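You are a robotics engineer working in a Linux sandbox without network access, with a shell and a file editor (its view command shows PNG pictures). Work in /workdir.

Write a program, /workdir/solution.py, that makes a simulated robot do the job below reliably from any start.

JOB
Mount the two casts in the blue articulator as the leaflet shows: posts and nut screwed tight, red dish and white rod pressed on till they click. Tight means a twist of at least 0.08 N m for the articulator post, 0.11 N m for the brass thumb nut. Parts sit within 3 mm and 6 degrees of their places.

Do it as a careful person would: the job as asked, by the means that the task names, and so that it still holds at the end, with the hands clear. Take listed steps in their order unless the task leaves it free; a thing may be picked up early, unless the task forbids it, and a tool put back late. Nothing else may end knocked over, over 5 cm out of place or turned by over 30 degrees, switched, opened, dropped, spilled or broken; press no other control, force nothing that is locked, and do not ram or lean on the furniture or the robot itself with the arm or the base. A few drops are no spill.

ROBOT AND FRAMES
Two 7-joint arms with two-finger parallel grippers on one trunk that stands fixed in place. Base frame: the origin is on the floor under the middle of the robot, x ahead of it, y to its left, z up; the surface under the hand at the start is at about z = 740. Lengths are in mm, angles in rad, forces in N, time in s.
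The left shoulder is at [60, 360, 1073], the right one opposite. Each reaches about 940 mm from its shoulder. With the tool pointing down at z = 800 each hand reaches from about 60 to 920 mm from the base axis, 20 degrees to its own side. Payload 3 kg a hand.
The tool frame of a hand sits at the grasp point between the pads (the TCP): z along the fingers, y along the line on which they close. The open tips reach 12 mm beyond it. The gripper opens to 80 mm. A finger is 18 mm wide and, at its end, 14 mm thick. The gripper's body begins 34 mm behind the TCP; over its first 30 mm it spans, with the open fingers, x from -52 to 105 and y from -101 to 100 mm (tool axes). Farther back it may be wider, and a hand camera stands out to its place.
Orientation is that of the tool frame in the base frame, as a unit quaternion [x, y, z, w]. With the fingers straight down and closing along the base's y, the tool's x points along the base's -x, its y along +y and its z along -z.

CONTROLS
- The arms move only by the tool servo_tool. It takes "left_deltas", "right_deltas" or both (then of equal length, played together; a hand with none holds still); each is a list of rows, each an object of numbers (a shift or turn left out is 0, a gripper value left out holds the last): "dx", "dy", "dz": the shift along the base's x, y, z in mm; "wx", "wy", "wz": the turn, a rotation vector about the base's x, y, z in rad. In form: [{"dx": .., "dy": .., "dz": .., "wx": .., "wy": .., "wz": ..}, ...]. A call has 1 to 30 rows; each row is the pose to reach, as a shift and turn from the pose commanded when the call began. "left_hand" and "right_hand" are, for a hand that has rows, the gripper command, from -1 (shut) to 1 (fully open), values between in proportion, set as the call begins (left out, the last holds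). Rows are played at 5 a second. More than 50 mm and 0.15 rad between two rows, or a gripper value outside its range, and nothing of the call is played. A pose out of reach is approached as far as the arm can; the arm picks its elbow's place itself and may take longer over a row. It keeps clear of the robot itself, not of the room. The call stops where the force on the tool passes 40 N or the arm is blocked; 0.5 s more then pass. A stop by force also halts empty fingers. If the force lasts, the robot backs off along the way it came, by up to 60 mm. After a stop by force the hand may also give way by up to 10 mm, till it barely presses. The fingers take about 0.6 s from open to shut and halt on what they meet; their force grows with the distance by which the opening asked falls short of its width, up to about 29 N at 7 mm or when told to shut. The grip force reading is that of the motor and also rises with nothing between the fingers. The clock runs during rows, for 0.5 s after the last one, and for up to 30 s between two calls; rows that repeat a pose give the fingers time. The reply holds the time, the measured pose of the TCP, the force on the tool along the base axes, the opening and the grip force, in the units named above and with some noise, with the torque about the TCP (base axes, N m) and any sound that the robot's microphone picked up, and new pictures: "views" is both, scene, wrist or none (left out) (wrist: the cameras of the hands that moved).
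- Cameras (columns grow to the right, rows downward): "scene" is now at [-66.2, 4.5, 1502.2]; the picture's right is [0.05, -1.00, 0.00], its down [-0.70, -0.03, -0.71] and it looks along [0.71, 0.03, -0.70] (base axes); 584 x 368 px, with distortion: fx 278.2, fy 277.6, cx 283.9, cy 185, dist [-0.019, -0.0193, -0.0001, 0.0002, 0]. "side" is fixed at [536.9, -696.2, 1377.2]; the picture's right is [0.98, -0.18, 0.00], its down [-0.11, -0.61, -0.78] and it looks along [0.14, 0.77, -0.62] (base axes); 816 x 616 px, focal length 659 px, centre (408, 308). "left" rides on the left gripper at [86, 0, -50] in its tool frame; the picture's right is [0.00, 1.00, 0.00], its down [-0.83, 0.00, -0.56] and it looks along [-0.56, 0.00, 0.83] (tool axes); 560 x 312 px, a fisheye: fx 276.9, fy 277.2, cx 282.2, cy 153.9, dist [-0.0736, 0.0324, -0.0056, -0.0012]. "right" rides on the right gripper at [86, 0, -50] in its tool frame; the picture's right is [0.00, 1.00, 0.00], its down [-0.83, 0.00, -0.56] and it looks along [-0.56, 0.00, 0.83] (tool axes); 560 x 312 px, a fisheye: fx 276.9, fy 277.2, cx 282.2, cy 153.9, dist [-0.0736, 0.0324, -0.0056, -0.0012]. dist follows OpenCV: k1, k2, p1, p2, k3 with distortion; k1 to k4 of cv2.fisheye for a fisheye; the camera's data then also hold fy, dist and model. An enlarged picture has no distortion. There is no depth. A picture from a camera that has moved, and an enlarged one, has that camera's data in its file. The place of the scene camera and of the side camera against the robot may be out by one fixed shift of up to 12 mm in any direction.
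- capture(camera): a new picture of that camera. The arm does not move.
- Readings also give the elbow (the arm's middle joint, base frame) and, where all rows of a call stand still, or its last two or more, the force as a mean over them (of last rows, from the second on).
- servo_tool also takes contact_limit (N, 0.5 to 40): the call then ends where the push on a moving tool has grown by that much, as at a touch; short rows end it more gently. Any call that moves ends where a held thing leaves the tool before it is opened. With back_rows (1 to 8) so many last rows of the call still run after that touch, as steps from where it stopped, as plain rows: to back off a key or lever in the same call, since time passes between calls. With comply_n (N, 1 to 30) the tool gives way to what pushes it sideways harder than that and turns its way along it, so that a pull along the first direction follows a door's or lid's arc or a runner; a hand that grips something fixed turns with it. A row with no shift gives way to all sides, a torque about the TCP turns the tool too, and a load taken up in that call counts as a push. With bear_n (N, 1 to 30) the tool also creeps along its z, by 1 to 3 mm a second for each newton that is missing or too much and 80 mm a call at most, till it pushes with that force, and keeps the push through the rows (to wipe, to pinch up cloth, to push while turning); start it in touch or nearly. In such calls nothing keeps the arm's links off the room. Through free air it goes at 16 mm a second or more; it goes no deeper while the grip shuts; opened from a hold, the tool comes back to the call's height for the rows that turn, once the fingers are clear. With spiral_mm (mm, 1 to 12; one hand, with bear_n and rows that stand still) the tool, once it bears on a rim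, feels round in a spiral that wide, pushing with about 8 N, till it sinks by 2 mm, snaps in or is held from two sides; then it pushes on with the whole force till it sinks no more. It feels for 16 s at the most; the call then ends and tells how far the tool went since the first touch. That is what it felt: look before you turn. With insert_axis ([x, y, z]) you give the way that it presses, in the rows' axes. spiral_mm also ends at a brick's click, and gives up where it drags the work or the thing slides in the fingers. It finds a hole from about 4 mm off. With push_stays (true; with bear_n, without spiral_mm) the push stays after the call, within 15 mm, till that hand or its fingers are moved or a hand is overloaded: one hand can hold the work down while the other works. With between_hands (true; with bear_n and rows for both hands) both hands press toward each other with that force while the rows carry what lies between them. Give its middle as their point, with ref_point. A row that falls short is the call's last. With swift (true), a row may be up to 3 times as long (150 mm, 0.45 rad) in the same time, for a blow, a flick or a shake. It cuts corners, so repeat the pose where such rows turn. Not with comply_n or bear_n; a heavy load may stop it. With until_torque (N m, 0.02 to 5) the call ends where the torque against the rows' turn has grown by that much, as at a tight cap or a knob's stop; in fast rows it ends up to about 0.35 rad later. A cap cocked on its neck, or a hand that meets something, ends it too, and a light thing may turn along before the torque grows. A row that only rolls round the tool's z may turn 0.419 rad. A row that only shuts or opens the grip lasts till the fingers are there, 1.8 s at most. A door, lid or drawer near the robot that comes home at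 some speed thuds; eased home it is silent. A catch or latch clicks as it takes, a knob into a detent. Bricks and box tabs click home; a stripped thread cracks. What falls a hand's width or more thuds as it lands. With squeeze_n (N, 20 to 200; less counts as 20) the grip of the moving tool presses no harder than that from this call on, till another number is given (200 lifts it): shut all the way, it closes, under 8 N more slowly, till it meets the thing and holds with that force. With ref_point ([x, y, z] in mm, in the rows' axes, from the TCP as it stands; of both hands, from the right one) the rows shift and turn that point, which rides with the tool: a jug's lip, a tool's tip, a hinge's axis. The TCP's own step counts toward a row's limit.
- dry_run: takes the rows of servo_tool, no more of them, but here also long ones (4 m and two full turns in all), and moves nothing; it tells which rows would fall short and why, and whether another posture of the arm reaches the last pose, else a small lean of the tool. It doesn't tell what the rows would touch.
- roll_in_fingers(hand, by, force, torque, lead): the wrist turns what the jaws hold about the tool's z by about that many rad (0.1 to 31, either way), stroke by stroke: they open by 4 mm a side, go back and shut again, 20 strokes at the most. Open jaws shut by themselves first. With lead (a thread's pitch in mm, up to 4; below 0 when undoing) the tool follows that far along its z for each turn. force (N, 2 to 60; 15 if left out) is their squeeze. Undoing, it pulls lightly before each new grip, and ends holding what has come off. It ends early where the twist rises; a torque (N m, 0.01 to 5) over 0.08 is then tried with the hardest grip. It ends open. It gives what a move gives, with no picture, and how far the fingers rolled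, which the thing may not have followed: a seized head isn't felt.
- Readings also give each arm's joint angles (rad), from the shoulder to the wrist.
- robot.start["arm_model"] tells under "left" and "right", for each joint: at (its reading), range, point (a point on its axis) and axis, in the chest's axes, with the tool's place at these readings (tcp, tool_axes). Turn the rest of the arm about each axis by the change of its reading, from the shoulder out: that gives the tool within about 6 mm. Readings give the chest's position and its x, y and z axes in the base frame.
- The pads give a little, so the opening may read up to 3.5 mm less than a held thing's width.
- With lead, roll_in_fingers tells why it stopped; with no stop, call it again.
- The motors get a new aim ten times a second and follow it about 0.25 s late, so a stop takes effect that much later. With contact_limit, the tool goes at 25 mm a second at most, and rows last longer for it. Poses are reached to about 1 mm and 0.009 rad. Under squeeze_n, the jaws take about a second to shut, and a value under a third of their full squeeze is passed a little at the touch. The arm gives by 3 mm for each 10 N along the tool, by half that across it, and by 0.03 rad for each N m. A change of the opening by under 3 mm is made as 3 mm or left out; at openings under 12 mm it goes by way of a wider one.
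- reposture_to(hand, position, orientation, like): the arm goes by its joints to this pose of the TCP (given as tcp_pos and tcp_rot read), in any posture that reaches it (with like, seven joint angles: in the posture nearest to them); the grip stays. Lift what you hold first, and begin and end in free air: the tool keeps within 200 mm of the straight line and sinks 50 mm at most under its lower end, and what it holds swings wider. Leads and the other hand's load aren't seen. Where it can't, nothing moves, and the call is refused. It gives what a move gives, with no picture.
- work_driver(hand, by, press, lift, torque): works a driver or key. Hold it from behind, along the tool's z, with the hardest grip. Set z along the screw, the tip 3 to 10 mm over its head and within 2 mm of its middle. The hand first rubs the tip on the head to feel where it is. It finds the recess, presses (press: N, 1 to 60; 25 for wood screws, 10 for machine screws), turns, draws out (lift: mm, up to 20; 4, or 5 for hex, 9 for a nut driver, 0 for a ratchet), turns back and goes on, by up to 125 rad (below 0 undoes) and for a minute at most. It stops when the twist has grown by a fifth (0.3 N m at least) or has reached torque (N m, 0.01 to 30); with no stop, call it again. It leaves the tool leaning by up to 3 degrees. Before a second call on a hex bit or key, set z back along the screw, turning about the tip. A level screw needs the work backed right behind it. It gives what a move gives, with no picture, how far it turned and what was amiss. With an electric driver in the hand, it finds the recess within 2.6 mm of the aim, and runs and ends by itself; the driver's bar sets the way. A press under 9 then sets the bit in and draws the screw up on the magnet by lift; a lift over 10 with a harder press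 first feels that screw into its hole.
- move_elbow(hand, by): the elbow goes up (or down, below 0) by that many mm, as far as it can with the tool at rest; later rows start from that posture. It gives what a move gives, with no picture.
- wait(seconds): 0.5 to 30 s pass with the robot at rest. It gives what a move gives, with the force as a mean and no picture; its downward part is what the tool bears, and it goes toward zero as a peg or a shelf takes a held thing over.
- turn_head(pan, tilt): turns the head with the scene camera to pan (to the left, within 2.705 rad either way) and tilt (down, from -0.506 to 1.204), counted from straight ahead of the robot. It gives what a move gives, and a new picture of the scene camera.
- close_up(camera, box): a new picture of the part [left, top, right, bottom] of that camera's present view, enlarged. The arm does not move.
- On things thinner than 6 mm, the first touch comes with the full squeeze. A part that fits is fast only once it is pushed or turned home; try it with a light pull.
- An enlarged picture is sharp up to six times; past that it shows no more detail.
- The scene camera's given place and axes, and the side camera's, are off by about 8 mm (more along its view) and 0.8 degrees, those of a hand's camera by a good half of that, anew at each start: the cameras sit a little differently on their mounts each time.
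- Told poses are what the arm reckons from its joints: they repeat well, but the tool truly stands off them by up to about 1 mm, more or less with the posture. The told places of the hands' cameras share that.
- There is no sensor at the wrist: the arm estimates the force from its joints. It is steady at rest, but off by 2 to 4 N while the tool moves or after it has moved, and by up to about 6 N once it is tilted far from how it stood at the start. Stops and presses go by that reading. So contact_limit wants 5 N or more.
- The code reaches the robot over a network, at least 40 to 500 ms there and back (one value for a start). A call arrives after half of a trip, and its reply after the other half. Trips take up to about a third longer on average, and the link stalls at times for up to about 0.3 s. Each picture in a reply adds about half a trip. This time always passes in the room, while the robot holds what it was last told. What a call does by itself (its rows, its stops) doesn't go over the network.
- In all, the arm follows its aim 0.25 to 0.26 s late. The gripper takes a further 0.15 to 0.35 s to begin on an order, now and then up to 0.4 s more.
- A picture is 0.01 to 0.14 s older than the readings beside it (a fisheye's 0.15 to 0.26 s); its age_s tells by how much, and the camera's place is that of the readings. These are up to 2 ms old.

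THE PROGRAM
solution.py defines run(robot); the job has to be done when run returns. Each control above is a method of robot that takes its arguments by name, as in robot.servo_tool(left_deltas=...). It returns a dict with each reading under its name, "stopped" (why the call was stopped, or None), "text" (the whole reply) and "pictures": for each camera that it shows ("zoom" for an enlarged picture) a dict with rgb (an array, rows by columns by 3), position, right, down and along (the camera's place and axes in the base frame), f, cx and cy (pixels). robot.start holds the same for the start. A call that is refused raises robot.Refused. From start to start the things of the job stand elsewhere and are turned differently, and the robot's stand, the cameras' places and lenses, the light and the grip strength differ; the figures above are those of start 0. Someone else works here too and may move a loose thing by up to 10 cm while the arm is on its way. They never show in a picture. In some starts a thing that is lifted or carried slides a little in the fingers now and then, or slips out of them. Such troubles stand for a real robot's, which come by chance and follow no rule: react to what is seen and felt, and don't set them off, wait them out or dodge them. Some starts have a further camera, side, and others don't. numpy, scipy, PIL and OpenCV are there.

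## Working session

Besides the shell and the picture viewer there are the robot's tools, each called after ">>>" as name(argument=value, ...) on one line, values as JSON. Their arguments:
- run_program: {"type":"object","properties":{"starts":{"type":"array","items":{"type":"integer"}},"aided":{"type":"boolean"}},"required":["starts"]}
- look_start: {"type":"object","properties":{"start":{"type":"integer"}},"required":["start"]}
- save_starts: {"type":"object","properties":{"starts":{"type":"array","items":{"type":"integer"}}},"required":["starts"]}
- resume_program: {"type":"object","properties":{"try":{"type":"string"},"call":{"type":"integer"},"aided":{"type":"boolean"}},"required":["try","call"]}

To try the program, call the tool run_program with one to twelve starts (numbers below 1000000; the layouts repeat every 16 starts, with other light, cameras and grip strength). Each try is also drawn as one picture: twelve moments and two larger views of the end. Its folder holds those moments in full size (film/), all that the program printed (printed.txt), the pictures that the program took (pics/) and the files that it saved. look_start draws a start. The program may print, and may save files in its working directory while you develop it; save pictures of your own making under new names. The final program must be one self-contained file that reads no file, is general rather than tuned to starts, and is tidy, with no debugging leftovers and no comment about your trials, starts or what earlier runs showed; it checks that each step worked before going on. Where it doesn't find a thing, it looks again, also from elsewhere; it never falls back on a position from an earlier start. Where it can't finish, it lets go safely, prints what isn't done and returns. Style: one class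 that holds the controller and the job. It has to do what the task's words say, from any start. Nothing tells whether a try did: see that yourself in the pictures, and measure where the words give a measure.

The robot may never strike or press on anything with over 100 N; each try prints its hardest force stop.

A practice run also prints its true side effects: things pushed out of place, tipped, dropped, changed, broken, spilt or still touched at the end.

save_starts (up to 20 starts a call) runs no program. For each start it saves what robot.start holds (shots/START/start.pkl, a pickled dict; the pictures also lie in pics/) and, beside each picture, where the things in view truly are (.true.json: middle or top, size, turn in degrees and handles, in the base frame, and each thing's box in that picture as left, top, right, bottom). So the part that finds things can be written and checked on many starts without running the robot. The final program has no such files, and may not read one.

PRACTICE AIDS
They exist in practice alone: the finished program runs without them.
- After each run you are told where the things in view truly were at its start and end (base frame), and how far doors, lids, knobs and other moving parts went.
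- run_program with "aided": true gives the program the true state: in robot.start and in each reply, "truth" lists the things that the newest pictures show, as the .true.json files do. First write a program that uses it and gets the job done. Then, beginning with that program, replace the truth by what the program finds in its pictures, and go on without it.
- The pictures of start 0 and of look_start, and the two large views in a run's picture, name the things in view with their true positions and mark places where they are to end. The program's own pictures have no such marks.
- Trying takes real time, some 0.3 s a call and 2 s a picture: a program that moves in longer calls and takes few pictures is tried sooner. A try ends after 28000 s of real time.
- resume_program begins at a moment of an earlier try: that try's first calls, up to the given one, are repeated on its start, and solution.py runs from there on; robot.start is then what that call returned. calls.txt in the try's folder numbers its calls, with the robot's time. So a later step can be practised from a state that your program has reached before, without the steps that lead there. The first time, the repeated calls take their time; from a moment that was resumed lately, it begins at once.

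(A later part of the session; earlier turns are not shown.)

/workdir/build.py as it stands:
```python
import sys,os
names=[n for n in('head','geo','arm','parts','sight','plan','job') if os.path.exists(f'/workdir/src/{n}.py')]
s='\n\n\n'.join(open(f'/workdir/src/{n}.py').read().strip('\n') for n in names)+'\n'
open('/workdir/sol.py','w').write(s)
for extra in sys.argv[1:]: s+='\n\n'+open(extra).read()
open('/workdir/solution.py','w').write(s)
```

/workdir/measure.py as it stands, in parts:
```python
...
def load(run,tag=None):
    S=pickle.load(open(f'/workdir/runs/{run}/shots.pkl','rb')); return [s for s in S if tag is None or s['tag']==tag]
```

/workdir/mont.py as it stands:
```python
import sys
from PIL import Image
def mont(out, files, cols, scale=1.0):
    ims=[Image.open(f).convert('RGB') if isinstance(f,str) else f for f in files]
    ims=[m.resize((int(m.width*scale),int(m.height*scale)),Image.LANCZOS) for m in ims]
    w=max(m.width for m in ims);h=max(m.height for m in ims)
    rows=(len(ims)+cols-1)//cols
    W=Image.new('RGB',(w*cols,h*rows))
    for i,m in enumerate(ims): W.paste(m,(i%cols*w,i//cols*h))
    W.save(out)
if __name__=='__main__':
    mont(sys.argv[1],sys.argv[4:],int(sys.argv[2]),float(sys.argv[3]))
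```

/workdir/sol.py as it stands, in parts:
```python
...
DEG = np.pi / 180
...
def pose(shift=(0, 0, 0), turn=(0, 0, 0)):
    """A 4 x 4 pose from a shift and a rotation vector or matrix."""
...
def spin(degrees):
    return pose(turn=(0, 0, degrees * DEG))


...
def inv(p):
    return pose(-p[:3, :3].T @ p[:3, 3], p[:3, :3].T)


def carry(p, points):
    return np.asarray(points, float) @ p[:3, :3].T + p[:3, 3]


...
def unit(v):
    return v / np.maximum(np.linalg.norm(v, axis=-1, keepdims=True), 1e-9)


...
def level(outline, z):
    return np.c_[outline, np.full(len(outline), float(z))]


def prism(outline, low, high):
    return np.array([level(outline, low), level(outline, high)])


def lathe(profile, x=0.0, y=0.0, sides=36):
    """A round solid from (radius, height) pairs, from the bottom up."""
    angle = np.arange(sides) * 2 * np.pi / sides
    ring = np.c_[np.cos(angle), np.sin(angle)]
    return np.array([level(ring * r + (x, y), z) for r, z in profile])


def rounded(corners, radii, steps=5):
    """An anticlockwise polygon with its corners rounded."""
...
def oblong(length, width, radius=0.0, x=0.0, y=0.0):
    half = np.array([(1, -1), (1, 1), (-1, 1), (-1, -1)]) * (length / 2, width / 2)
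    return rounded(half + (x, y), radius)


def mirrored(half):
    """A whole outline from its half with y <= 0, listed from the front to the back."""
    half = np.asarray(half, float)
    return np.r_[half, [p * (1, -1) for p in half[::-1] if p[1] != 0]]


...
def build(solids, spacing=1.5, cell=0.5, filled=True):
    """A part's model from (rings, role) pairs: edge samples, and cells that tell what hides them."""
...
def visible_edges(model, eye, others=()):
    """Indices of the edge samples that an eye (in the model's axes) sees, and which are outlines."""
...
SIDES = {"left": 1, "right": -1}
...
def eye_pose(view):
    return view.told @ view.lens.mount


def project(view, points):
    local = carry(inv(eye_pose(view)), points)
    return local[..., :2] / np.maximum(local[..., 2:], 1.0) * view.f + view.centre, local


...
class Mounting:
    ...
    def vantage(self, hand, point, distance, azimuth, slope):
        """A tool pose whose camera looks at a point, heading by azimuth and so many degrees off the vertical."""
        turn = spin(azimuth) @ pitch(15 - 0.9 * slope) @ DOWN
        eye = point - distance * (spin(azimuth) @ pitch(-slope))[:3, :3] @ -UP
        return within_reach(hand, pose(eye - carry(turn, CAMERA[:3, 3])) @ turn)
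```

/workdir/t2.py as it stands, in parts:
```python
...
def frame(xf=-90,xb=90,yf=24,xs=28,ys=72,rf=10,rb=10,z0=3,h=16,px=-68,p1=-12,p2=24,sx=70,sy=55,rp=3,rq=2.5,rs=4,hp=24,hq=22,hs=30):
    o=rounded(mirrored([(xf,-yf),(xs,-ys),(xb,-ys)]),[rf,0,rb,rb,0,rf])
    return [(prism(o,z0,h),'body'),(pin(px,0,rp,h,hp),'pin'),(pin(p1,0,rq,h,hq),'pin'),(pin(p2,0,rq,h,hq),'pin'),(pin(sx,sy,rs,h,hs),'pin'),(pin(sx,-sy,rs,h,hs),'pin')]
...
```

>>> run_program(starts=[0,1,2,4,5,7,8,10,12,13,14,15], aided=true)

```text
start 0: the program ran to its end; ended at 62 s after 49 calls; force stops 0; side effects: none; picture: runs/011_start0/film.png
truly, at the start (base frame, mm): blue articulator frame middle [750.0, 30.0, 755.0], turned -90.0 degrees; black mounting plate middle [671.0, 166.0, 754.0], turned -87.0 degrees; yellow lower cast middle [668.0, 253.0, 769.0], turned -87.0 degrees; purple bite record middle [638.0, 355.0, 753.0], turned 88.0 degrees; green upper cast middle [763.0, 350.0, 769.0], turned -87.0 degrees; orange mounting plate middle [765.0, 254.0, 765.0], turned -87.0 degrees; blue articulator bow middle [691.0, -272.0, 765.0], turned 81.0 degrees; guide pin middle [749.0, -152.0, 819.0], turned -89.0 degrees; articulator post middle [721.0, -103.0, 800.0], turned -89.0 degrees; articulator post middle [783.0, -102.0, 800.0], turned -89.0 degrees; red guide dish middle [769.0, 170.0, 754.0], turned -87.0 degrees; brass thumb nut middle [661.0, -104.0, 755.0], turned -89.0 degrees; white rest rod middle [666.0, -141.0, 755.0], turned -60.0 degrees; address label middle [659.0, -430.0, 815.0], turned -90.0 degrees; wooden parts board middle [722.0, -203.0, 765.0], turned -89.0 degrees; label feeder middle [691.0, -430.0, 777.0], turned -90.0 degrees
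truly, at the end (base frame, mm): blue articulator frame middle [750.0, 30.0, 755.0], turned -90.0 degrees; black mounting plate middle [671.0, 166.0, 754.0], turned -87.0 degrees; yellow lower cast middle [668.0, 253.0, 769.0], turned -87.0 degrees; purple bite record middle [638.0, 355.0, 753.0], turned 88.0 degrees; green upper cast middle [763.0, 350.0, 769.0], turned -87.0 degrees; orange mounting plate middle [765.0, 254.0, 765.0], turned -87.0 degrees; blue articulator bow middle [691.0, -272.0, 765.0], turned 81.0 degrees; guide pin middle [749.0, -152.0, 819.0], turned -89.0 degrees; articulator post middle [721.0, -103.0, 800.0], turned -89.0 degrees; articulator post middle [783.0, -102.0, 800.0], turned -89.0 degrees; red guide dish middle [769.0, 170.0, 754.0], turned -87.0 degrees; brass thumb nut middle [661.0, -104.0, 755.0], turned -89.0 degrees; white rest rod middle [666.0, -141.0, 755.0], turned -60.0 degrees; address label middle [659.0, -430.0, 815.0], turned -90.0 degrees; folded teal t-shirt middle [694.0, 532.0, 792.0], turned -90.0 degrees; folded teal t-shirt middle [695.0, 533.0, 771.0], turned -89.0 degrees

start 1: the program ran to its end; ended at 66 s after 49 calls; force stops 0; side effects: none; picture: runs/011_start1/film.png
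truly, at the start (base frame, mm): blue articulator frame middle [800.0, 130.0, 755.0], turned -90.0 degrees; black mounting plate middle [702.0, 273.0, 754.0], turned -90.0 degrees; yellow lower cast middle [702.0, 360.0, 769.0], turned -90.0 degrees; purple bite record middle [682.0, 448.0, 753.0], turned 154.0 degrees; green upper cast middle [802.0, 453.0, 769.0], turned -90.0 degrees; orange mounting plate middle [800.0, 357.0, 765.0], turned -90.0 degrees; blue articulator bow middle [750.0, -160.0, 765.0], turned -90.0 degrees; guide pin middle [778.0, -53.0, 819.0], turned -90.0 degrees; articulator post middle [750.0, -5.0, 800.0], turned -90.0 degrees; articulator post middle [812.0, -5.0, 800.0], turned -90.0 degrees; red guide dish middle [800.0, 273.0, 754.0], turned -90.0 degrees; brass thumb nut middle [705.0, 21.0, 755.0], turned 47.0 degrees; white rest rod middle [679.0, -48.0, 755.0], turned -126.0 degrees; address label middle [709.0, -330.0, 815.0], turned -90.0 degrees; wooden parts board middle [750.0, -105.0, 765.0], turned -90.0 degrees; label feeder middle [741.0, -330.0, 777.0], turned -90.0 degrees
truly, at the end (base frame, mm): blue articulator frame middle [800.0, 130.0, 755.0], turned -90.0 degrees; black mounting plate middle [702.0, 273.0, 754.0], turned -90.0 degrees; yellow lower cast middle [702.0, 360.0, 769.0], turned -90.0 degrees; purple bite record middle [682.0, 448.0, 753.0], turned 154.0 degrees; green upper cast middle [802.0, 453.0, 769.0], turned -90.0 degrees; orange mounting plate middle [800.0, 357.0, 765.0], turned -90.0 degrees; blue articulator bow middle [750.0, -160.0, 765.0], turned -90.0 degrees; guide pin middle [778.0, -53.0, 819.0], turned -90.0 degrees; articulator post middle [750.0, -5.0, 800.0], turned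 -90.0 degrees; articulator post middle [812.0, -5.0, 800.0], turned -90.0 degrees; red guide dish middle [800.0, 273.0, 754.0], turned -90.0 degrees; brass thumb nut middle [705.0, 21.0, 755.0], turned 47.0 degrees; white rest rod middle [679.0, -48.0, 755.0], turned -126.0 degrees; folded teal t-shirt middle [744.0, 632.0, 792.0], turned -90.0 degrees; address label middle [709.0, -330.0, 815.0], turned -90.0 degrees; folded teal t-shirt middle [745.0, 633.0, 771.0], turned -89.0 degrees

start 2: the program ran to its end; ended at 64 s after 49 calls; force stops 0; side effects: none; picture: runs/011_start2/film.png
truly, at the start (base frame, mm): blue articulator frame middle [750.0, -20.0, 755.0], turned -90.0 degrees; black mounting plate middle [652.0, 123.0, 754.0], turned -90.0 degrees; yellow lower cast middle [609.0, 201.0, 769.0], turned -103.0 degrees; purple bite record middle [622.0, 304.0, 753.0], turned 125.0 degrees; green upper cast middle [809.0, 282.0, 767.0], turned -158.0 degrees; orange mounting plate middle [750.0, 207.0, 765.0], turned -90.0 degrees; blue articulator bow middle [700.0, -310.0, 765.0], turned -90.0 degrees; guide pin middle [728.0, -203.0, 819.0], turned -90.0 degrees; articulator post middle [700.0, -155.0, 800.0], turned -90.0 degrees; articulator post middle [762.0, -155.0, 800.0], turned -90.0 degrees; red guide dish middle [750.0, 123.0, 754.0], turned -90.0 degrees; brass thumb nut middle [647.0, -119.0, 752.0], turned 21.0 degrees; white rest rod middle [645.0, -220.0, 770.0], turned -90.0 degrees; grey cast board middle [700.0, 215.0, 744.0], turned -90.0 degrees; address label middle [659.0, -480.0, 815.0], turned -90.0 degrees; wooden parts board middle [700.0, -255.0, 765.0], turned -90.0 degrees
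truly, at the end (base frame, mm): blue articulator frame middle [750.0, -20.0, 755.0], turned -90.0 degrees; black mounting plate middle [652.0, 123.0, 754.0], turned -90.0 degrees; yellow lower cast middle [609.0, 201.0, 769.0], turned -103.0 degrees; purple bite record middle [622.0, 304.0, 753.0], turned 125.0 degrees; green upper cast middle [809.0, 282.0, 767.0], turned -158.0 degrees; orange mounting plate middle [750.0, 207.0, 765.0], turned -90.0 degrees; blue articulator bow middle [700.0, -310.0, 765.0], turned -90.0 degrees; guide pin middle [728.0, -203.0, 819.0], turned -90.0 degrees; articulator post middle [700.0, -155.0, 800.0], turned -90.0 degrees; articulator post middle [762.0, -155.0, 800.0], turned -90.0 degrees; red guide dish middle [750.0, 123.0, 754.0], turned -90.0 degrees; brass thumb nut middle [647.0, -119.0, 752.0], turned 21.0 degrees; white rest rod middle [645.0, -220.0, 770.0], turned -90.0 degrees; address label middle [659.0, -480.0, 815.0], turned -90.0 degrees; folded teal t-shirt middle [694.0, 482.0, 792.0], turned -90.0 degrees; label feeder middle [691.0, -480.0, 777.0], turned -90.0 degrees

start 4: the program ran to its end; ended at 76 s after 49 calls; force stops 0; side effects: none; picture: runs/011_start4/film.png
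truly, at the start (base frame, mm): blue articulator frame middle [737.0, -74.0, 755.0], turned -88.0 degrees; black mounting plate middle [652.0, 73.0, 754.0], turned -90.0 degrees; yellow lower cast middle [652.0, 160.0, 769.0], turned -90.0 degrees; purple bite record middle [642.0, 262.0, 753.0], turned -2.0 degrees; green upper cast middle [748.0, 243.0, 769.0], turned 89.0 degrees; orange mounting plate middle [750.0, 157.0, 765.0], turned -90.0 degrees; blue articulator bow middle [715.0, -377.0, 765.0], turned -92.0 degrees; guide pin middle [730.0, -254.0, 819.0], turned -90.0 degrees; articulator post middle [702.0, -204.0, 800.0], turned -90.0 degrees; articulator post middle [764.0, -204.0, 800.0], turned -90.0 degrees; red guide dish middle [813.0, 270.0, 746.0], turned 66.0 degrees; brass thumb nut middle [612.0, -229.0, 755.0], turned 156.0 degrees; white rest rod middle [664.0, -246.0, 755.0], turned -55.0 degrees; grey cast board middle [700.0, 165.0, 744.0], turned -90.0 degrees; folded teal t-shirt middle [694.0, 432.0, 792.0], turned -90.0 degrees; folded teal t-shirt middle [695.0, 433.0, 771.0], turned -89.0 degrees
truly, at the end (base frame, mm): blue articulator frame middle [737.0, -74.0, 755.0], turned -88.0 degrees; black mounting plate middle [652.0, 73.0, 754.0], turned -90.0 degrees; yellow lower cast middle [652.0, 160.0, 769.0], turned -90.0 degrees; purple bite record middle [642.0, 262.0, 753.0], turned -2.0 degrees; green upper cast middle [748.0, 243.0, 769.0], turned 89.0 degrees; orange mounting plate middle [750.0, 157.0, 765.0], turned -90.0 degrees; blue articulator bow middle [715.0, -377.0, 765.0], turned -92.0 degrees; guide pin middle [730.0, -254.0, 819.0], turned -90.0 degrees; articulator post middle [702.0, -204.0, 800.0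], turned -90.0 degrees; articulator post middle [764.0, -204.0, 800.0], turned -90.0 degrees; red guide dish middle [813.0, 270.0, 746.0], turned 66.0 degrees; brass thumb nut middle [612.0, -229.0, 755.0], turned 156.0 degrees; white rest rod middle [664.0, -246.0, 755.0], turned -55.0 degrees; address label middle [659.0, -530.0, 815.0], turned -90.0 degrees; label feeder middle [691.0, -530.0, 777.0], turned -90.0 degrees; folded teal t-shirt middle [694.0, 432.0, 792.0], turned -90.0 degrees

start 5: the program ran to its end; ended at 83 s after 49 calls; force stops 0; side effects: none; picture: runs/011_start5/film.png
truly, at the start (base frame, mm): blue articulator frame middle [750.0, -20.0, 755.0], turned -90.0 degrees; black mounting plate middle [652.0, 123.0, 754.0], turned -90.0 degrees; yellow lower cast middle [652.0, 210.0, 769.0], turned -90.0 degrees; purple bite record middle [649.0, 303.0, 753.0], turned -90.0 degrees; green upper cast middle [792.0, 267.0, 767.0], turned 180.0 degrees; orange mounting plate middle [750.0, 207.0, 765.0], turned -90.0 degrees; blue articulator bow middle [701.0, -310.0, 765.0], turned -90.0 degrees; guide pin middle [728.0, -203.0, 819.0], turned -90.0 degrees; articulator post middle [700.0, -155.0, 800.0], turned -90.0 degrees; articulator post middle [762.0, -155.0, 800.0], turned -90.0 degrees; red guide dish middle [750.0, 123.0, 754.0], turned -90.0 degrees; brass thumb nut middle [595.0, -185.0, 749.0], turned -73.0 degrees; white rest rod middle [682.0, -207.0, 755.0], turned 154.0 degrees; grey cast board middle [700.0, 215.0, 744.0], turned -90.0 degrees; folded teal t-shirt middle [694.0, 482.0, 792.0], turned -90.0 degrees; folded teal t-shirt middle [695.0, 483.0, 771.0], turned -89.0 degrees
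truly, at the end (base frame, mm): blue articulator frame middle [750.0, -20.0, 755.0], turned -90.0 degrees; black mounting plate middle [652.0, 123.0, 754.0], turned -90.0 degrees; yellow lower cast middle [652.0, 210.0, 769.0], turned -90.0 degrees; purple bite record middle [649.0, 303.0, 753.0], turned -90.0 degrees; green upper cast middle [792.0, 267.0, 767.0], turned 180.0 degrees; orange mounting plate middle [750.0, 207.0, 765.0], turned -90.0 degrees; blue articulator bow middle [701.0, -310.0, 765.0], turned -90.0 degrees; guide pin middle [728.0, -203.0, 819.0], turned -90.0 degrees; articulator post middle [700.0, -155.0, 800.0], turned -90.0 degrees; articulator post middle [762.0, -155.0, 800.0], turned -90.0 degrees; red guide dish middle [750.0, 123.0, 754.0], turned -90.0 degrees; brass thumb nut middle [595.0, -185.0, 749.0], turned -73.0 degrees; white rest rod middle [682.0, -207.0, 755.0], turned 154.0 degrees; address label middle [659.0, -480.0, 815.0], turned -90.0 degrees; folded teal t-shirt middle [694.0, 482.0, 792.0], turned -90.0 degrees; label feeder middle [691.0, -480.0, 777.0], turned -90.0 degrees

start 7: the program ran to its end; ended at 76 s after 49 calls; force stops 0; side effects: none; picture: runs/011_start7/film.png
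truly, at the start (base frame, mm): blue articulator frame middle [785.0, -31.0, 755.0], turned -91.0 degrees; black mounting plate middle [669.0, 122.0, 754.0], turned 20.0 degrees; yellow lower cast middle [702.0, 210.0, 769.0], turned -90.0 degrees; purple bite record middle [699.0, 303.0, 753.0], turned -90.0 degrees; green upper cast middle [802.0, 303.0, 769.0], turned -90.0 degrees; orange mounting plate middle [800.0, 207.0, 765.0], turned -90.0 degrees; blue articulator bow middle [750.0, -310.0, 765.0], turned -90.0 degrees; guide pin middle [778.0, -203.0, 819.0], turned -90.0 degrees; articulator post middle [750.0, -155.0, 800.0], turned -90.0 degrees; articulator post middle [812.0, -155.0, 800.0], turned -90.0 degrees; red guide dish middle [800.0, 123.0, 754.0], turned -90.0 degrees; brass thumb nut middle [666.0, -150.0, 755.0], turned 127.0 degrees; white rest rod middle [733.0, -209.0, 755.0], turned -78.0 degrees; grey cast board middle [750.0, 215.0, 744.0], turned -90.0 degrees; folded teal t-shirt middle [744.0, 482.0, 792.0], turned -90.0 degrees; address label middle [709.0, -480.0, 815.0], turned -90.0 degrees
truly, at the end (base frame, mm): blue articulator frame middle [785.0, -31.0, 755.0], turned -91.0 degrees; black mounting plate middle [669.0, 122.0, 754.0], turned 20.0 degrees; yellow lower cast middle [702.0, 210.0, 769.0], turned -90.0 degrees; purple bite record middle [699.0, 303.0, 753.0], turned -90.0 degrees; green upper cast middle [802.0, 303.0, 769.0], turned -90.0 degrees; orange mounting plate middle [800.0, 207.0, 765.0], turned -90.0 degrees; blue articulator bow middle [750.0, -310.0, 765.0], turned -90.0 degrees; guide pin middle [778.0, -203.0, 819.0], turned -90.0 degrees; articulator post middle [750.0, -155.0, 800.0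], turned -90.0 degrees; articulator post middle [812.0, -155.0, 800.0], turned -90.0 degrees; red guide dish middle [800.0, 123.0, 754.0], turned -90.0 degrees; brass thumb nut middle [666.0, -150.0, 755.0], turned 127.0 degrees; white rest rod middle [733.0, -209.0, 755.0], turned -78.0 degrees; address label middle [709.0, -480.0, 815.0], turned -90.0 degrees; folded teal t-shirt middle [744.0, 482.0, 792.0], turned -90.0 degrees; label feeder middle [741.0, -480.0, 777.0], turned -90.0 degrees

start 8: the program ran to its end; ended at 61 s after 49 calls; force stops 0; side effects: none; picture: runs/011_start8/film.png
truly, at the start (base frame, mm): blue articulator frame middle [733.0, 70.0, 755.0], turned -88.0 degrees; black mounting plate middle [652.0, 223.0, 754.0], turned -90.0 degrees; yellow lower cast middle [652.0, 310.0, 769.0], turned -90.0 degrees; purple bite record middle [649.0, 403.0, 753.0], turned -90.0 degrees; green upper cast middle [815.0, 407.0, 764.0], turned -90.0 degrees; orange mounting plate middle [750.0, 307.0, 765.0], turned -90.0 degrees; blue articulator bow middle [701.0, -210.0, 765.0], turned -90.0 degrees; guide pin middle [728.0, -103.0, 819.0], turned -90.0 degrees; articulator post middle [700.0, -55.0, 800.0], turned -90.0 degrees; articulator post middle [762.0, -55.0, 800.0], turned -90.0 degrees; red guide dish middle [750.0, 223.0, 754.0], turned -90.0 degrees; brass thumb nut middle [597.0, -38.0, 751.0], turned 82.0 degrees; white rest rod middle [681.0, -99.0, 755.0], turned -136.0 degrees; address label middle [659.0, -380.0, 815.0], turned -90.0 degrees; grey cast board middle [700.0, 315.0, 744.0], turned -90.0 degrees; label feeder middle [691.0, -380.0, 777.0], turned -90.0 degrees
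truly, at the end (base frame, mm): blue articulator frame middle [733.0, 70.0, 755.0], turned -88.0 degrees; black mounting plate middle [652.0, 223.0, 754.0], turned -90.0 degrees; yellow lower cast middle [652.0, 310.0, 769.0], turned -90.0 degrees; purple bite record middle [649.0, 403.0, 753.0], turned -90.0 degrees; green upper cast middle [815.0, 407.0, 764.0], turned -90.0 degrees; orange mounting plate middle [750.0, 307.0, 765.0], turned -90.0 degrees; blue articulator bow middle [701.0, -210.0, 765.0], turned -90.0 degrees; guide pin middle [728.0, -103.0, 819.0], turned -90.0 degrees; articulator post middle [700.0, -55.0, 800.0], turned -90.0 degrees; articulator post middle [762.0, -55.0, 800.0], turned -90.0 degrees; red guide dish middle [750.0, 223.0, 754.0], turned -90.0 degrees; brass thumb nut middle [597.0, -38.0, 751.0], turned 82.0 degrees; white rest rod middle [681.0, -99.0, 755.0], turned -136.0 degrees; folded teal t-shirt middle [694.0, 582.0, 792.0], turned -90.0 degrees; address label middle [659.0, -380.0, 815.0], turned -90.0 degrees; folded teal t-shirt middle [695.0, 583.0, 771.0], turned -89.0 degrees

start 10: the program ran to its end; ended at 85 s after 49 calls; force stops 0; side effects: none; picture: runs/011_start10/film.png
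truly, at the start (base frame, mm): blue articulator frame middle [750.0, 80.0, 755.0], turned -90.0 degrees; black mounting plate middle [652.0, 223.0, 754.0], turned -90.0 degrees; yellow lower cast middle [652.0, 310.0, 769.0], turned -90.0 degrees; purple bite record middle [649.0, 403.0, 753.0], turned -90.0 degrees; green upper cast middle [736.0, 399.0, 769.0], turned 67.0 degrees; orange mounting plate middle [750.0, 307.0, 765.0], turned -90.0 degrees; blue articulator bow middle [693.0, -212.0, 760.0], turned 177.0 degrees; guide pin middle [728.0, -104.0, 819.0], turned -90.0 degrees; articulator post middle [700.0, -55.0, 800.0], turned -90.0 degrees; articulator post middle [762.0, -55.0, 800.0], turned -90.0 degrees; red guide dish middle [750.0, 223.0, 754.0], turned -90.0 degrees; brass thumb nut middle [625.0, -30.0, 755.0], turned 140.0 degrees; white rest rod middle [632.0, -94.0, 755.0], turned -62.0 degrees; address label middle [659.0, -380.0, 815.0], turned -90.0 degrees; grey cast board middle [700.0, 315.0, 744.0], turned -90.0 degrees; label feeder middle [691.0, -380.0, 777.0], turned -90.0 degrees
truly, at the end (base frame, mm): blue articulator frame middle [750.0, 80.0, 755.0], turned -90.0 degrees; black mounting plate middle [652.0, 223.0, 754.0], turned -90.0 degrees; yellow lower cast middle [652.0, 310.0, 769.0], turned -90.0 degrees; purple bite record middle [649.0, 403.0, 753.0], turned -90.0 degrees; green upper cast middle [736.0, 399.0, 769.0], turned 67.0 degrees; orange mounting plate middle [750.0, 307.0, 765.0], turned -90.0 degrees; blue articulator bow middle [693.0, -212.0, 760.0], turned 177.0 degrees; guide pin middle [728.0, -104.0, 819.0], turned -90.0 degrees; articulator post middle [700.0, -55.0, 800.0], turned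 -90.0 degrees; articulator post middle [762.0, -55.0, 800.0], turned -90.0 degrees; red guide dish middle [750.0, 223.0, 754.0], turned -90.0 degrees; brass thumb nut middle [625.0, -30.0, 755.0], turned 140.0 degrees; white rest rod middle [632.0, -94.0, 755.0], turned -62.0 degrees; folded teal t-shirt middle [694.0, 582.0, 792.0], turned -90.0 degrees; address label middle [659.0, -380.0, 815.0], turned -90.0 degrees; folded teal t-shirt middle [695.0, 583.0, 771.0], turned -89.0 degrees

start 12: the program ran to its end; ended at 64 s after 49 calls; force stops 0; side effects: none; picture: runs/011_start12/film.png
truly, at the start (base frame, mm): blue articulator frame middle [740.0, 22.0, 755.0], turned -86.0 degrees; black mounting plate middle [652.0, 173.0, 754.0], turned -90.0 degrees; yellow lower cast middle [652.0, 260.0, 769.0], turned -90.0 degrees; purple bite record middle [650.0, 367.0, 753.0], turned -7.0 degrees; green upper cast middle [752.0, 353.0, 769.0], turned -90.0 degrees; orange mounting plate middle [750.0, 257.0, 765.0], turned -90.0 degrees; blue articulator bow middle [701.0, -260.0, 765.0], turned -90.0 degrees; guide pin middle [728.0, -153.0, 819.0], turned -90.0 degrees; articulator post middle [700.0, -105.0, 800.0], turned -90.0 degrees; articulator post middle [762.0, -105.0, 800.0], turned -90.0 degrees; red guide dish middle [816.0, 370.0, 746.0], turned -15.0 degrees; brass thumb nut middle [598.0, -81.0, 752.0], turned -72.0 degrees; white rest rod middle [645.0, -170.0, 770.0], turned -90.0 degrees; address label middle [659.0, -430.0, 815.0], turned -90.0 degrees; label feeder middle [691.0, -430.0, 777.0], turned -90.0 degrees; wooden parts board middle [700.0, -205.0, 765.0], turned -90.0 degrees
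truly, at the end (base frame, mm): blue articulator frame middle [740.0, 22.0, 755.0], turned -86.0 degrees; black mounting plate middle [652.0, 173.0, 754.0], turned -90.0 degrees; yellow lower cast middle [652.0, 260.0, 769.0], turned -90.0 degrees; purple bite record middle [650.0, 367.0, 753.0], turned -7.0 degrees; green upper cast middle [752.0, 353.0, 769.0], turned -90.0 degrees; orange mounting plate middle [750.0, 257.0, 765.0], turned -90.0 degrees; blue articulator bow middle [701.0, -260.0, 765.0], turned -90.0 degrees; guide pin middle [728.0, -153.0, 819.0], turned -90.0 degrees; articulator post middle [700.0, -105.0, 800.0], turned -90.0 degrees; articulator post middle [762.0, -105.0, 800.0], turned -90.0 degrees; red guide dish middle [816.0, 370.0, 746.0], turned -15.0 degrees; brass thumb nut middle [598.0, -81.0, 752.0], turned -72.0 degrees; white rest rod middle [645.0, -170.0, 770.0], turned -90.0 degrees; address label middle [659.0, -430.0, 815.0], turned -90.0 degrees; folded teal t-shirt middle [694.0, 532.0, 792.0], turned -90.0 degrees; folded teal t-shirt middle [695.0, 533.0, 771.0], turned -89.0 degrees

start 13: the program ran to its end; ended at 78 s after 49 calls; force stops 0; side effects: none; picture: runs/011_start13/film.png
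truly, at the start (base frame, mm): blue articulator frame middle [710.0, 21.0, 755.0], turned -89.0 degrees; black mounting plate middle [652.0, 173.0, 754.0], turned -90.0 degrees; yellow lower cast middle [652.0, 260.0, 769.0], turned -90.0 degrees; purple bite record middle [608.0, 350.0, 753.0], turned 148.0 degrees; green upper cast middle [778.0, 342.0, 769.0], turned -96.0 degrees; orange mounting plate middle [750.0, 257.0, 765.0], turned -90.0 degrees; blue articulator bow middle [660.0, -266.0, 765.0], turned -176.0 degrees; guide pin middle [728.0, -154.0, 819.0], turned -90.0 degrees; articulator post middle [700.0, -105.0, 800.0], turned -90.0 degrees; articulator post middle [762.0, -105.0, 800.0], turned -90.0 degrees; red guide dish middle [750.0, 173.0, 754.0], turned -90.0 degrees; brass thumb nut middle [640.0, -105.0, 755.0], turned -90.0 degrees; white rest rod middle [633.0, -149.0, 755.0], turned 68.0 degrees; address label middle [659.0, -430.0, 815.0], turned -90.0 degrees; label feeder middle [691.0, -430.0, 777.0], turned -90.0 degrees; wooden parts board middle [700.0, -205.0, 765.0], turned -90.0 degrees
truly, at the end (base frame, mm): blue articulator frame middle [710.0, 21.0, 755.0], turned -89.0 degrees; black mounting plate middle [652.0, 173.0, 754.0], turned -90.0 degrees; yellow lower cast middle [652.0, 260.0, 769.0], turned -90.0 degrees; purple bite record middle [608.0, 350.0, 753.0], turned 148.0 degrees; green upper cast middle [778.0, 342.0, 769.0], turned -96.0 degrees; orange mounting plate middle [750.0, 257.0, 765.0], turned -90.0 degrees; blue articulator bow middle [660.0, -266.0, 765.0], turned -176.0 degrees; guide pin middle [728.0, -154.0, 819.0], turned -90.0 degrees; articulator post middle [700.0, -105.0, 800.0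], turned -90.0 degrees; articulator post middle [762.0, -105.0, 800.0], turned -90.0 degrees; red guide dish middle [750.0, 173.0, 754.0], turned -90.0 degrees; brass thumb nut middle [640.0, -105.0, 755.0], turned -90.0 degrees; white rest rod middle [633.0, -149.0, 755.0], turned 68.0 degrees; address label middle [659.0, -430.0, 815.0], turned -90.0 degrees; folded teal t-shirt middle [694.0, 532.0, 792.0], turned -90.0 degrees; folded teal t-shirt middle [695.0, 533.0, 771.0], turned -89.0 degrees

start 14: the program ran to its end; ended at 74 s after 49 calls; force stops 0; side effects: none; picture: runs/011_start14/film.png
truly, at the start (base frame, mm): blue articulator frame middle [742.0, 27.0, 755.0], turned -91.0 degrees; black mounting plate middle [652.0, 173.0, 754.0], turned -90.0 degrees; yellow lower cast middle [652.0, 260.0, 769.0], turned -90.0 degrees; purple bite record middle [649.0, 353.0, 753.0], turned -90.0 degrees; green upper cast middle [719.0, 356.0, 769.0], turned 79.0 degrees; orange mounting plate middle [750.0, 257.0, 765.0], turned -90.0 degrees; blue articulator bow middle [700.0, -260.0, 765.0], turned -90.0 degrees; guide pin middle [728.0, -153.0, 819.0], turned -90.0 degrees; articulator post middle [700.0, -105.0, 800.0], turned -90.0 degrees; articulator post middle [762.0, -105.0, 800.0], turned -90.0 degrees; red guide dish middle [801.0, 338.0, 753.0], turned -72.0 degrees; brass thumb nut middle [613.0, -84.0, 755.0], turned -90.0 degrees; white rest rod middle [669.0, -147.0, 755.0], turned -4.0 degrees; address label middle [659.0, -430.0, 815.0], turned -90.0 degrees; wooden parts board middle [700.0, -205.0, 765.0], turned -90.0 degrees; grey cast board middle [700.0, 265.0, 744.0], turned -90.0 degrees
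truly, at the end (base frame, mm): blue articulator frame middle [742.0, 27.0, 755.0], turned -91.0 degrees; black mounting plate middle [652.0, 173.0, 754.0], turned -90.0 degrees; yellow lower cast middle [652.0, 260.0, 769.0], turned -90.0 degrees; purple bite record middle [649.0, 353.0, 753.0], turned -90.0 degrees; green upper cast middle [719.0, 356.0, 769.0], turned 79.0 degrees; orange mounting plate middle [750.0, 257.0, 765.0], turned -90.0 degrees; blue articulator bow middle [700.0, -260.0, 765.0], turned -90.0 degrees; guide pin middle [728.0, -153.0, 819.0], turned -90.0 degrees; articulator post middle [700.0, -105.0, 800.0], turned -90.0 degrees; articulator post middle [762.0, -105.0, 800.0], turned -90.0 degrees; red guide dish middle [801.0, 338.0, 753.0], turned -72.0 degrees; brass thumb nut middle [613.0, -84.0, 755.0], turned -90.0 degrees; white rest rod middle [669.0, -147.0, 755.0], turned -4.0 degrees; address label middle [659.0, -430.0, 815.0], turned -90.0 degrees; folded teal t-shirt middle [694.0, 532.0, 792.0], turned -90.0 degrees; folded teal t-shirt middle [695.0, 533.0, 771.0], turned -89.0 degrees

start 15: the program ran to its end; ended at 70 s after 49 calls; force stops 0; side effects: none; picture: runs/011_start15/film.png
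truly, at the start (base frame, mm): blue articulator frame middle [750.0, 80.0, 755.0], turned -90.0 degrees; black mounting plate middle [639.0, 217.0, 754.0], turned -88.0 degrees; yellow lower cast middle [637.0, 304.0, 769.0], turned -88.0 degrees; purple bite record middle [608.0, 387.0, 753.0], turned 149.0 degrees; green upper cast middle [736.0, 387.0, 769.0], turned -158.0 degrees; orange mounting plate middle [734.0, 303.0, 765.0], turned -88.0 degrees; blue articulator bow middle [700.0, -210.0, 765.0], turned -90.0 degrees; guide pin middle [728.0, -103.0, 819.0], turned -90.0 degrees; articulator post middle [700.0, -55.0, 800.0], turned -90.0 degrees; articulator post middle [762.0, -55.0, 800.0], turned -90.0 degrees; red guide dish middle [737.0, 219.0, 754.0], turned -88.0 degrees; brass thumb nut middle [656.0, -39.0, 755.0], turned -138.0 degrees; white rest rod middle [672.0, -104.0, 755.0], turned 113.0 degrees; address label middle [659.0, -380.0, 815.0], turned -90.0 degrees; label feeder middle [691.0, -380.0, 777.0], turned -90.0 degrees; grey cast board middle [684.0, 310.0, 744.0], turned -88.0 degrees
truly, at the end (base frame, mm): blue articulator frame middle [750.0, 80.0, 755.0], turned -90.0 degrees; black mounting plate middle [639.0, 217.0, 754.0], turned -88.0 degrees; yellow lower cast middle [637.0, 304.0, 769.0], turned -88.0 degrees; purple bite record middle [608.0, 387.0, 753.0], turned 149.0 degrees; green upper cast middle [736.0, 387.0, 769.0], turned -158.0 degrees; orange mounting plate middle [734.0, 303.0, 765.0], turned -88.0 degrees; blue articulator bow middle [700.0, -210.0, 765.0], turned -90.0 degrees; guide pin middle [728.0, -103.0, 819.0], turned -90.0 degrees; articulator post middle [700.0, -55.0, 800.0],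 turned -90.0 degrees; articulator post middle [762.0, -55.0, 800.0], turned -90.0 degrees; red guide dish middle [737.0, 219.0, 754.0], turned -88.0 degrees; brass thumb nut middle [656.0, -39.0, 755.0], turned -138.0 degrees; white rest rod middle [672.0, -104.0, 755.0], turned 113.0 degrees; folded teal t-shirt middle [694.0, 582.0, 792.0], turned -90.0 degrees; address label middle [659.0, -380.0, 815.0], turned -90.0 degrees; folded teal t-shirt middle [695.0, 583.0, 771.0], turned -89.0 degrees
```

```bash
cd /workdir
cat > src/parts.py <<'E'
# ---------------------------------------------------------------- the parts
# Each has its origin in the middle of its underside, z up and x toward the articulator's back.

def peg(x, y, radius, low, high):
    return lathe([(radius, low), (radius, high - 1), (radius - 0.8, high)], x, y, 24)


def bore(x, radius, low, high):
    return lathe([(radius, low), (radius, high)], x, 0, 24)


def key(low, high, wide=(18, 30), narrow=(15, 27)):
    """The tapered block by which a plate and a cast meet; wide at the height `low`."""
    rings = np.array([level(oblong(*wide), low), level(oblong(*narrow), high)])
    return rings if low < high else rings[::-1]


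def arch(angles, offset):
    normal = unit(np.c_[-np.cos(angles) / 53, np.sin(angles) / 29.2])
    return np.c_[27.9 - 53 * np.cos(angles), 29.2 * np.sin(angles)] + normal * offset


def band(sweep, *sections):
    """A solid along the dental arch from (outer offset, inner offset, height) sections."""
    angles = np.linspace(sweep, -sweep, 14)
    return np.array([level(np.r_[arch(angles, a), arch(angles[::-1], b)], z) for a, b, z in sections])


def cast_solids(colour, teeth_up):
    angles = np.arange(32) * np.pi / 16
    circle = np.c_[np.cos(angles), np.sin(angles)].round(9)
    plaster = np.sign(circle) * np.abs(circle) ** (2 / 3) * (24.2, 26.2)
    base = mirrored([(-31, 0), (-20.2, -23.5), (6.7, -33.6), (20.2, -30.3), (26.1, -21.7)])
    solids = [(prism(plaster, 0, 15), "white"), (prism(base, 15, 27.4), colour),
              (band(1.17, (5.9, -5.9, 27.4), (3.8, -3.8, 36.2)), colour)]
    for place in np.arange(14) - 6.5:
        r = 2.65 + 2.15 * (abs(place) - 0.5) / 6
        tooth = lathe([(0.85 * r, 36.2), (r, 38), (r, 40.1), (0.64 * r, 42.7)], *arch(np.array([0.18 * place]), 0)[0], 12)
        solids.append((tooth, colour))
    if teeth_up:
        return solids
    turned = [((rings * (1, 1, -1) + (0, 0, 43))[::-1], role) for rings, role in solids]
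    return turned + [(key(43, 37.5, (18.8, 30.8), (16, 28)), "pit")]


def frame_solids():
    outline = rounded(mirrored([(-90, -24), (28.6, -72), (90, -72)]), [10, 0, 10, 10, 0, 10])
    pegs = [(-68, 0, 3, 18, 26), (-12, 0, 2.7, 18, 25), (24, 0, 2.7, 18, 25), (70, 55, 4, 18, 30), (70, -55, 4, 18, 30)]
    return [(prism(outline, 4, 18), "blue")] + [(peg(*p), "steel") for p in pegs]


def bow_solids():
    outline = rounded(mirrored([(-90, -14), (49, -20), (49, -70), (79, -70)]), [4, 0, 4, 4, 4, 4, 0, 4])
    return ([(prism(outline, 12, 22), "blue"), (lathe([(9.6, 22), (9.6, 34)], -74), "steel"),
             (peg(48, 0, 2.6, 22, 32), "steel"), (bore(-74, 4.4, 12, 34), "hole")]
            + [(prism(oblong(27.5, 28, 0, 64.2, y), 0, 12), "black") for y in (-55, 55)]
            + [(bore(x, 3.3, 12, 22), "hole") for x in (-18, 0, 18)])


def post_solids():
    ball = [(7.6 * np.cos(a), 97.3 + 7.6 * np.sin(a)) for a in np.linspace(-55, 88, 12) * DEG]
    return [(lathe([(10, 0), (10, 40)]), "steel"), (lathe([(10.8, 40), (10.8, 70)]), "black"),
            (lathe([(10, 70), (10, 74), (4.8, 85)] + ball), "steel")]


SOLIDS = {
    "frame": frame_solids(),
    "post": post_solids(),
    "black plate": [(prism(oblong(52, 52, 10), 0, 8), "black"), (key(8, 13), "black"),
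                    (bore(-18, 3.5, 0, 8), "hole"), (bore(18, 3.5, 0, 8), "hole")],
    "dish": [(lathe([(16, 0), (16, 13)]), "red"), (lathe([(13, 10), (13, 13)]), "pit")],
    "lower cast": cast_solids("yellow", True),
    "bite record": [(band(1.22, (8.35, 5.8, 0), (8.35, 4, 3.5), (8.35, 4, 6.5), (8.35, 5.8, 10)), "purple"),
                    (band(1.22, (-5.8, -8.35, 0), (-4, -8.35, 3.5), (-4, -8.35, 6.5), (-5.8, -8.35, 10)), "purple"),
                    (band(1.22, (4, -4, 3.5), (4, -4, 6.5)), "purple")],
    "upper cast": cast_solids("green", False),
    "orange plate": [(key(5, 0), "orange"), (prism(oblong(52, 52, 10), 5, 13), "orange"), (peg(0, 0, 3, 13, 34), "steel"),
                     (peg(-18, 0, 2.8, 13, 20.5), "steel"), (peg(18, 0, 2.8, 13, 20.5), "steel")],
    "bow": bow_solids(),
    "nut": [(lathe([(7, 0), (7, 3.5)]), "brass"), (lathe([(13.6, 3.5), (13.6, 13.7)]), "brass"), (bore(0, 3.3, 0, 13.7), "hole")],
    "rod": [(lathe([(7, 0), (7, 40), (4, 44)]), "white")],
    "guide pin": [(lathe([(4, 0), (4, 123)]), "steel"), (lathe([(8, 123), (8, 140.5)]), "black")],
}
MODELS = {kind: build(solids) for kind, solids in SOLIDS.items()}
E
cat > data.py <<'E'
import pickle,glob,sys,time
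from sol import *
from mont import mont
from PIL import Image
STARTS=[0,1,2,4,5,7,8,10,12,13,14,15]
NAMES={'blue articulator frame':'frame','black mounting plate':'black plate','yellow lower cast':'lower cast','purple bite record':'bite record','green upper cast':'upper cast','orange mounting plate':'orange plate','blue articulator bow':'bow','guide pin':'guide pin','articulator post':'post','red guide dish':'dish','brass thumb nut':'nut','white rest rod':'rod'}
def views(s,run='011'): return pickle.load(open(f'/workdir/runs/{run}_start{s}/views.pkl','rb'))
def truths(T):
    out=[]
    for t in T:
        if t['name'] in NAMES:
            k=NAMES[t['name']]; m=MODELS[k]; c=(m['low']+m['high'])/2
            if k=='frame': c=np.array([0,0,15.])
            out.append((k,pose(t['centre'])@spin(t['yaw']+90)@pose(-c),t))
    return out
def draw(v,items,scale=1,crop=None):
    im=cv2.resize(v.rgb,None,fx=scale,fy=scale,interpolation=cv2.INTER_CUBIC)
    for k,T in items:
        m=MODELS[k]; idx,o=visible_edges(m,carry(inv(T),eye_pose(v)[:3,3]))[:2]
        u,_=project(v,carry(T,m['place'][idx]))
        for p,q in zip(u,o):
            if abs(p).max()<2000: cv2.circle(im,tuple(np.rint(((p+.5)*scale-.5)*16).astype(int)),10,(255,0,255) if q else (0,255,0),-1,cv2.LINE_AA,4)
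    if crop is not None:
        c=project(v,crop[0])[0]*scale; r=crop[1]*scale; im=cv2.getRectSubPix(im,(int(2*r),int(2*r)),tuple(map(float,c)))
    return Image.fromarray(im)
E
python3 build.py; cat > t11.py <<'E'
from data import *
pts={'frame':(40,20,18),'black plate':(0,20,8),'dish':(0,0,10),'lower cast':(12,0,27),'bite record':(-25,0,7),'orange plate':(0,15,13),'bow':(64,35,22),'nut':(0,8,14)}
import collections; R=collections.defaultdict(list)
for s in STARTS:
    V=views(s); T=truths(V['truth'])
    for h in SIDES:
        W=[]
        v=V[h]['finger'][1]; W=v.rgb[430:540,150:410].reshape(-1,3).mean(0)
        v=V[h]['survey'][3]; F=T[0][1]
        def col(v,p,r=3):
            u=project(v,p)[0]; return np.median(cv2.getRectSubPix(v.rgb,(2*r+1,2*r+1),tuple(map(float,u))).reshape(-1,3),0)
        tb=np.mean([col(v,carry(F,(-130,y,0)),8) for y in(-40,0,40)],0); bl=col(v,carry(F,(40,0,18)))
        v2=V[h]['frame'][0]; tb2=np.mean([col(v2,carry(F,(-110,y,0)),8) for y in(-30,0,30)],0); bl2=col(v2,carry(F,(45,0,18)))
        g=W[1]/W
        f=lambda c:'%3d %3d %3d'%tuple(c)
        print(s,h[0],'body',f(W),'table',f(tb*g),'|',f(tb2*g),'blue',f(bl*g),'|',f(bl2*g),' raw table',f(tb))
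E
python3 t11.py
```

```text
0 l body 165 175 169 table 194 154 109 | 163 133  95 blue  50  97 157 |  46  90 147  raw table 183 154 105
0 r body 178 189 189 table 187 150 102 | 207 172 126 blue  54 102 164 |  56 105 169  raw table 176 150 102
1 l body 162 170 176 table 180 142  99 | 195 159 117 blue  44  83 135 |  52  96 154  raw table 171 142 102
1 r body 152 159 154 table 178 142 102 | 190 156 119 blue  50  93 157 |  49  93 160  raw table 170 142  99
2 l body 187 187 177 table 166 131  90 | 171 140 101 blue  42  83 141 |  43  84 144  raw table 167 131  85
2 r body 134 137 132 table 142 112  75 | 146 121  85 blue  36  71 121 |  33  66 114  raw table 139 112  73
4 l body 182 174 164 table 187 153 110 | 168 134  94 blue  45  84 142 |  50  95 159  raw table 196 153 104
4 r body 148 147 129 table 222 180 139 | 172 138 104 blue  49  93 167 |  49  92 161  raw table 224 180 122
5 l body 190 190 178 table 180 141 100 | 195 155 112 blue  46  87 151 |  61 111 189  raw table 181 141  94
5 r body 168 161 143 table 164 129  92 | 185 153 116 blue  44  86 154 |  46  90 159  raw table 171 129  82
7 l body 148 155 159 table 201 164 119 | 164 130  91 blue  47  90 149 |  49  93 155  raw table 192 164 123
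7 r body 134 140 136 table 176 141 106 | 161 128  96 blue  39  74 131 |  45  82 144  raw table 169 141 104
8 l body 147 153 151 table 163 130  91 | 148 115  78 blue  40  78 128 |  48  91 148  raw table 157 130  90
8 r body 152 148 135 table 179 147 110 | 158 126  92 blue  46  89 150 |  47  91 153  raw table 184 147 100
10 l body 141 150 144 table 169 131  89 | 179 144 103 blue  43  83 136 |  46  88 144  raw table 159 131  86
10 r body 145 157 158 table 159 126  86 | 185 152 111 blue  43  84 141 |  48  93 152  raw table 147 126  87
12 l body 174 172 158 table 213 171 124 | 182 145 104 blue  48  91 156 |  52  96 163  raw table 216 171 115
12 r body 177 172 161 table 186 150 103 | 161 133  95 blue  50  96 162 |  42  83 139  raw table 191 150  97
13 l body 163 165 148 table 185 144  98 | 183 145 104 blue  47  87 146 |  50  94 158  raw table 183 144  89
13 r body 171 175 171 table 204 164 111 | 170 135  92 blue  52  99 164 |  47  91 151  raw table 200 164 109
14 l body 157 158 149 table 164 130  88 | 163 133  96 blue  40  77 131 |  44  83 142  raw table 164 130  83
14 r body 163 161 150 table 201 167 122 | 168 137  98 blue  46  90 155 |  45  86 149  raw table 203 167 114
15 l body 151 147 137 table 166 131  89 | 147 120  85 blue  41  82 142 |  37  73 127  raw table 171 131  83
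15 r body 156 155 142 table 171 141 100 | 177 147 106 blue  41  81 142 |  45  88 151  raw table 173 141  92
```

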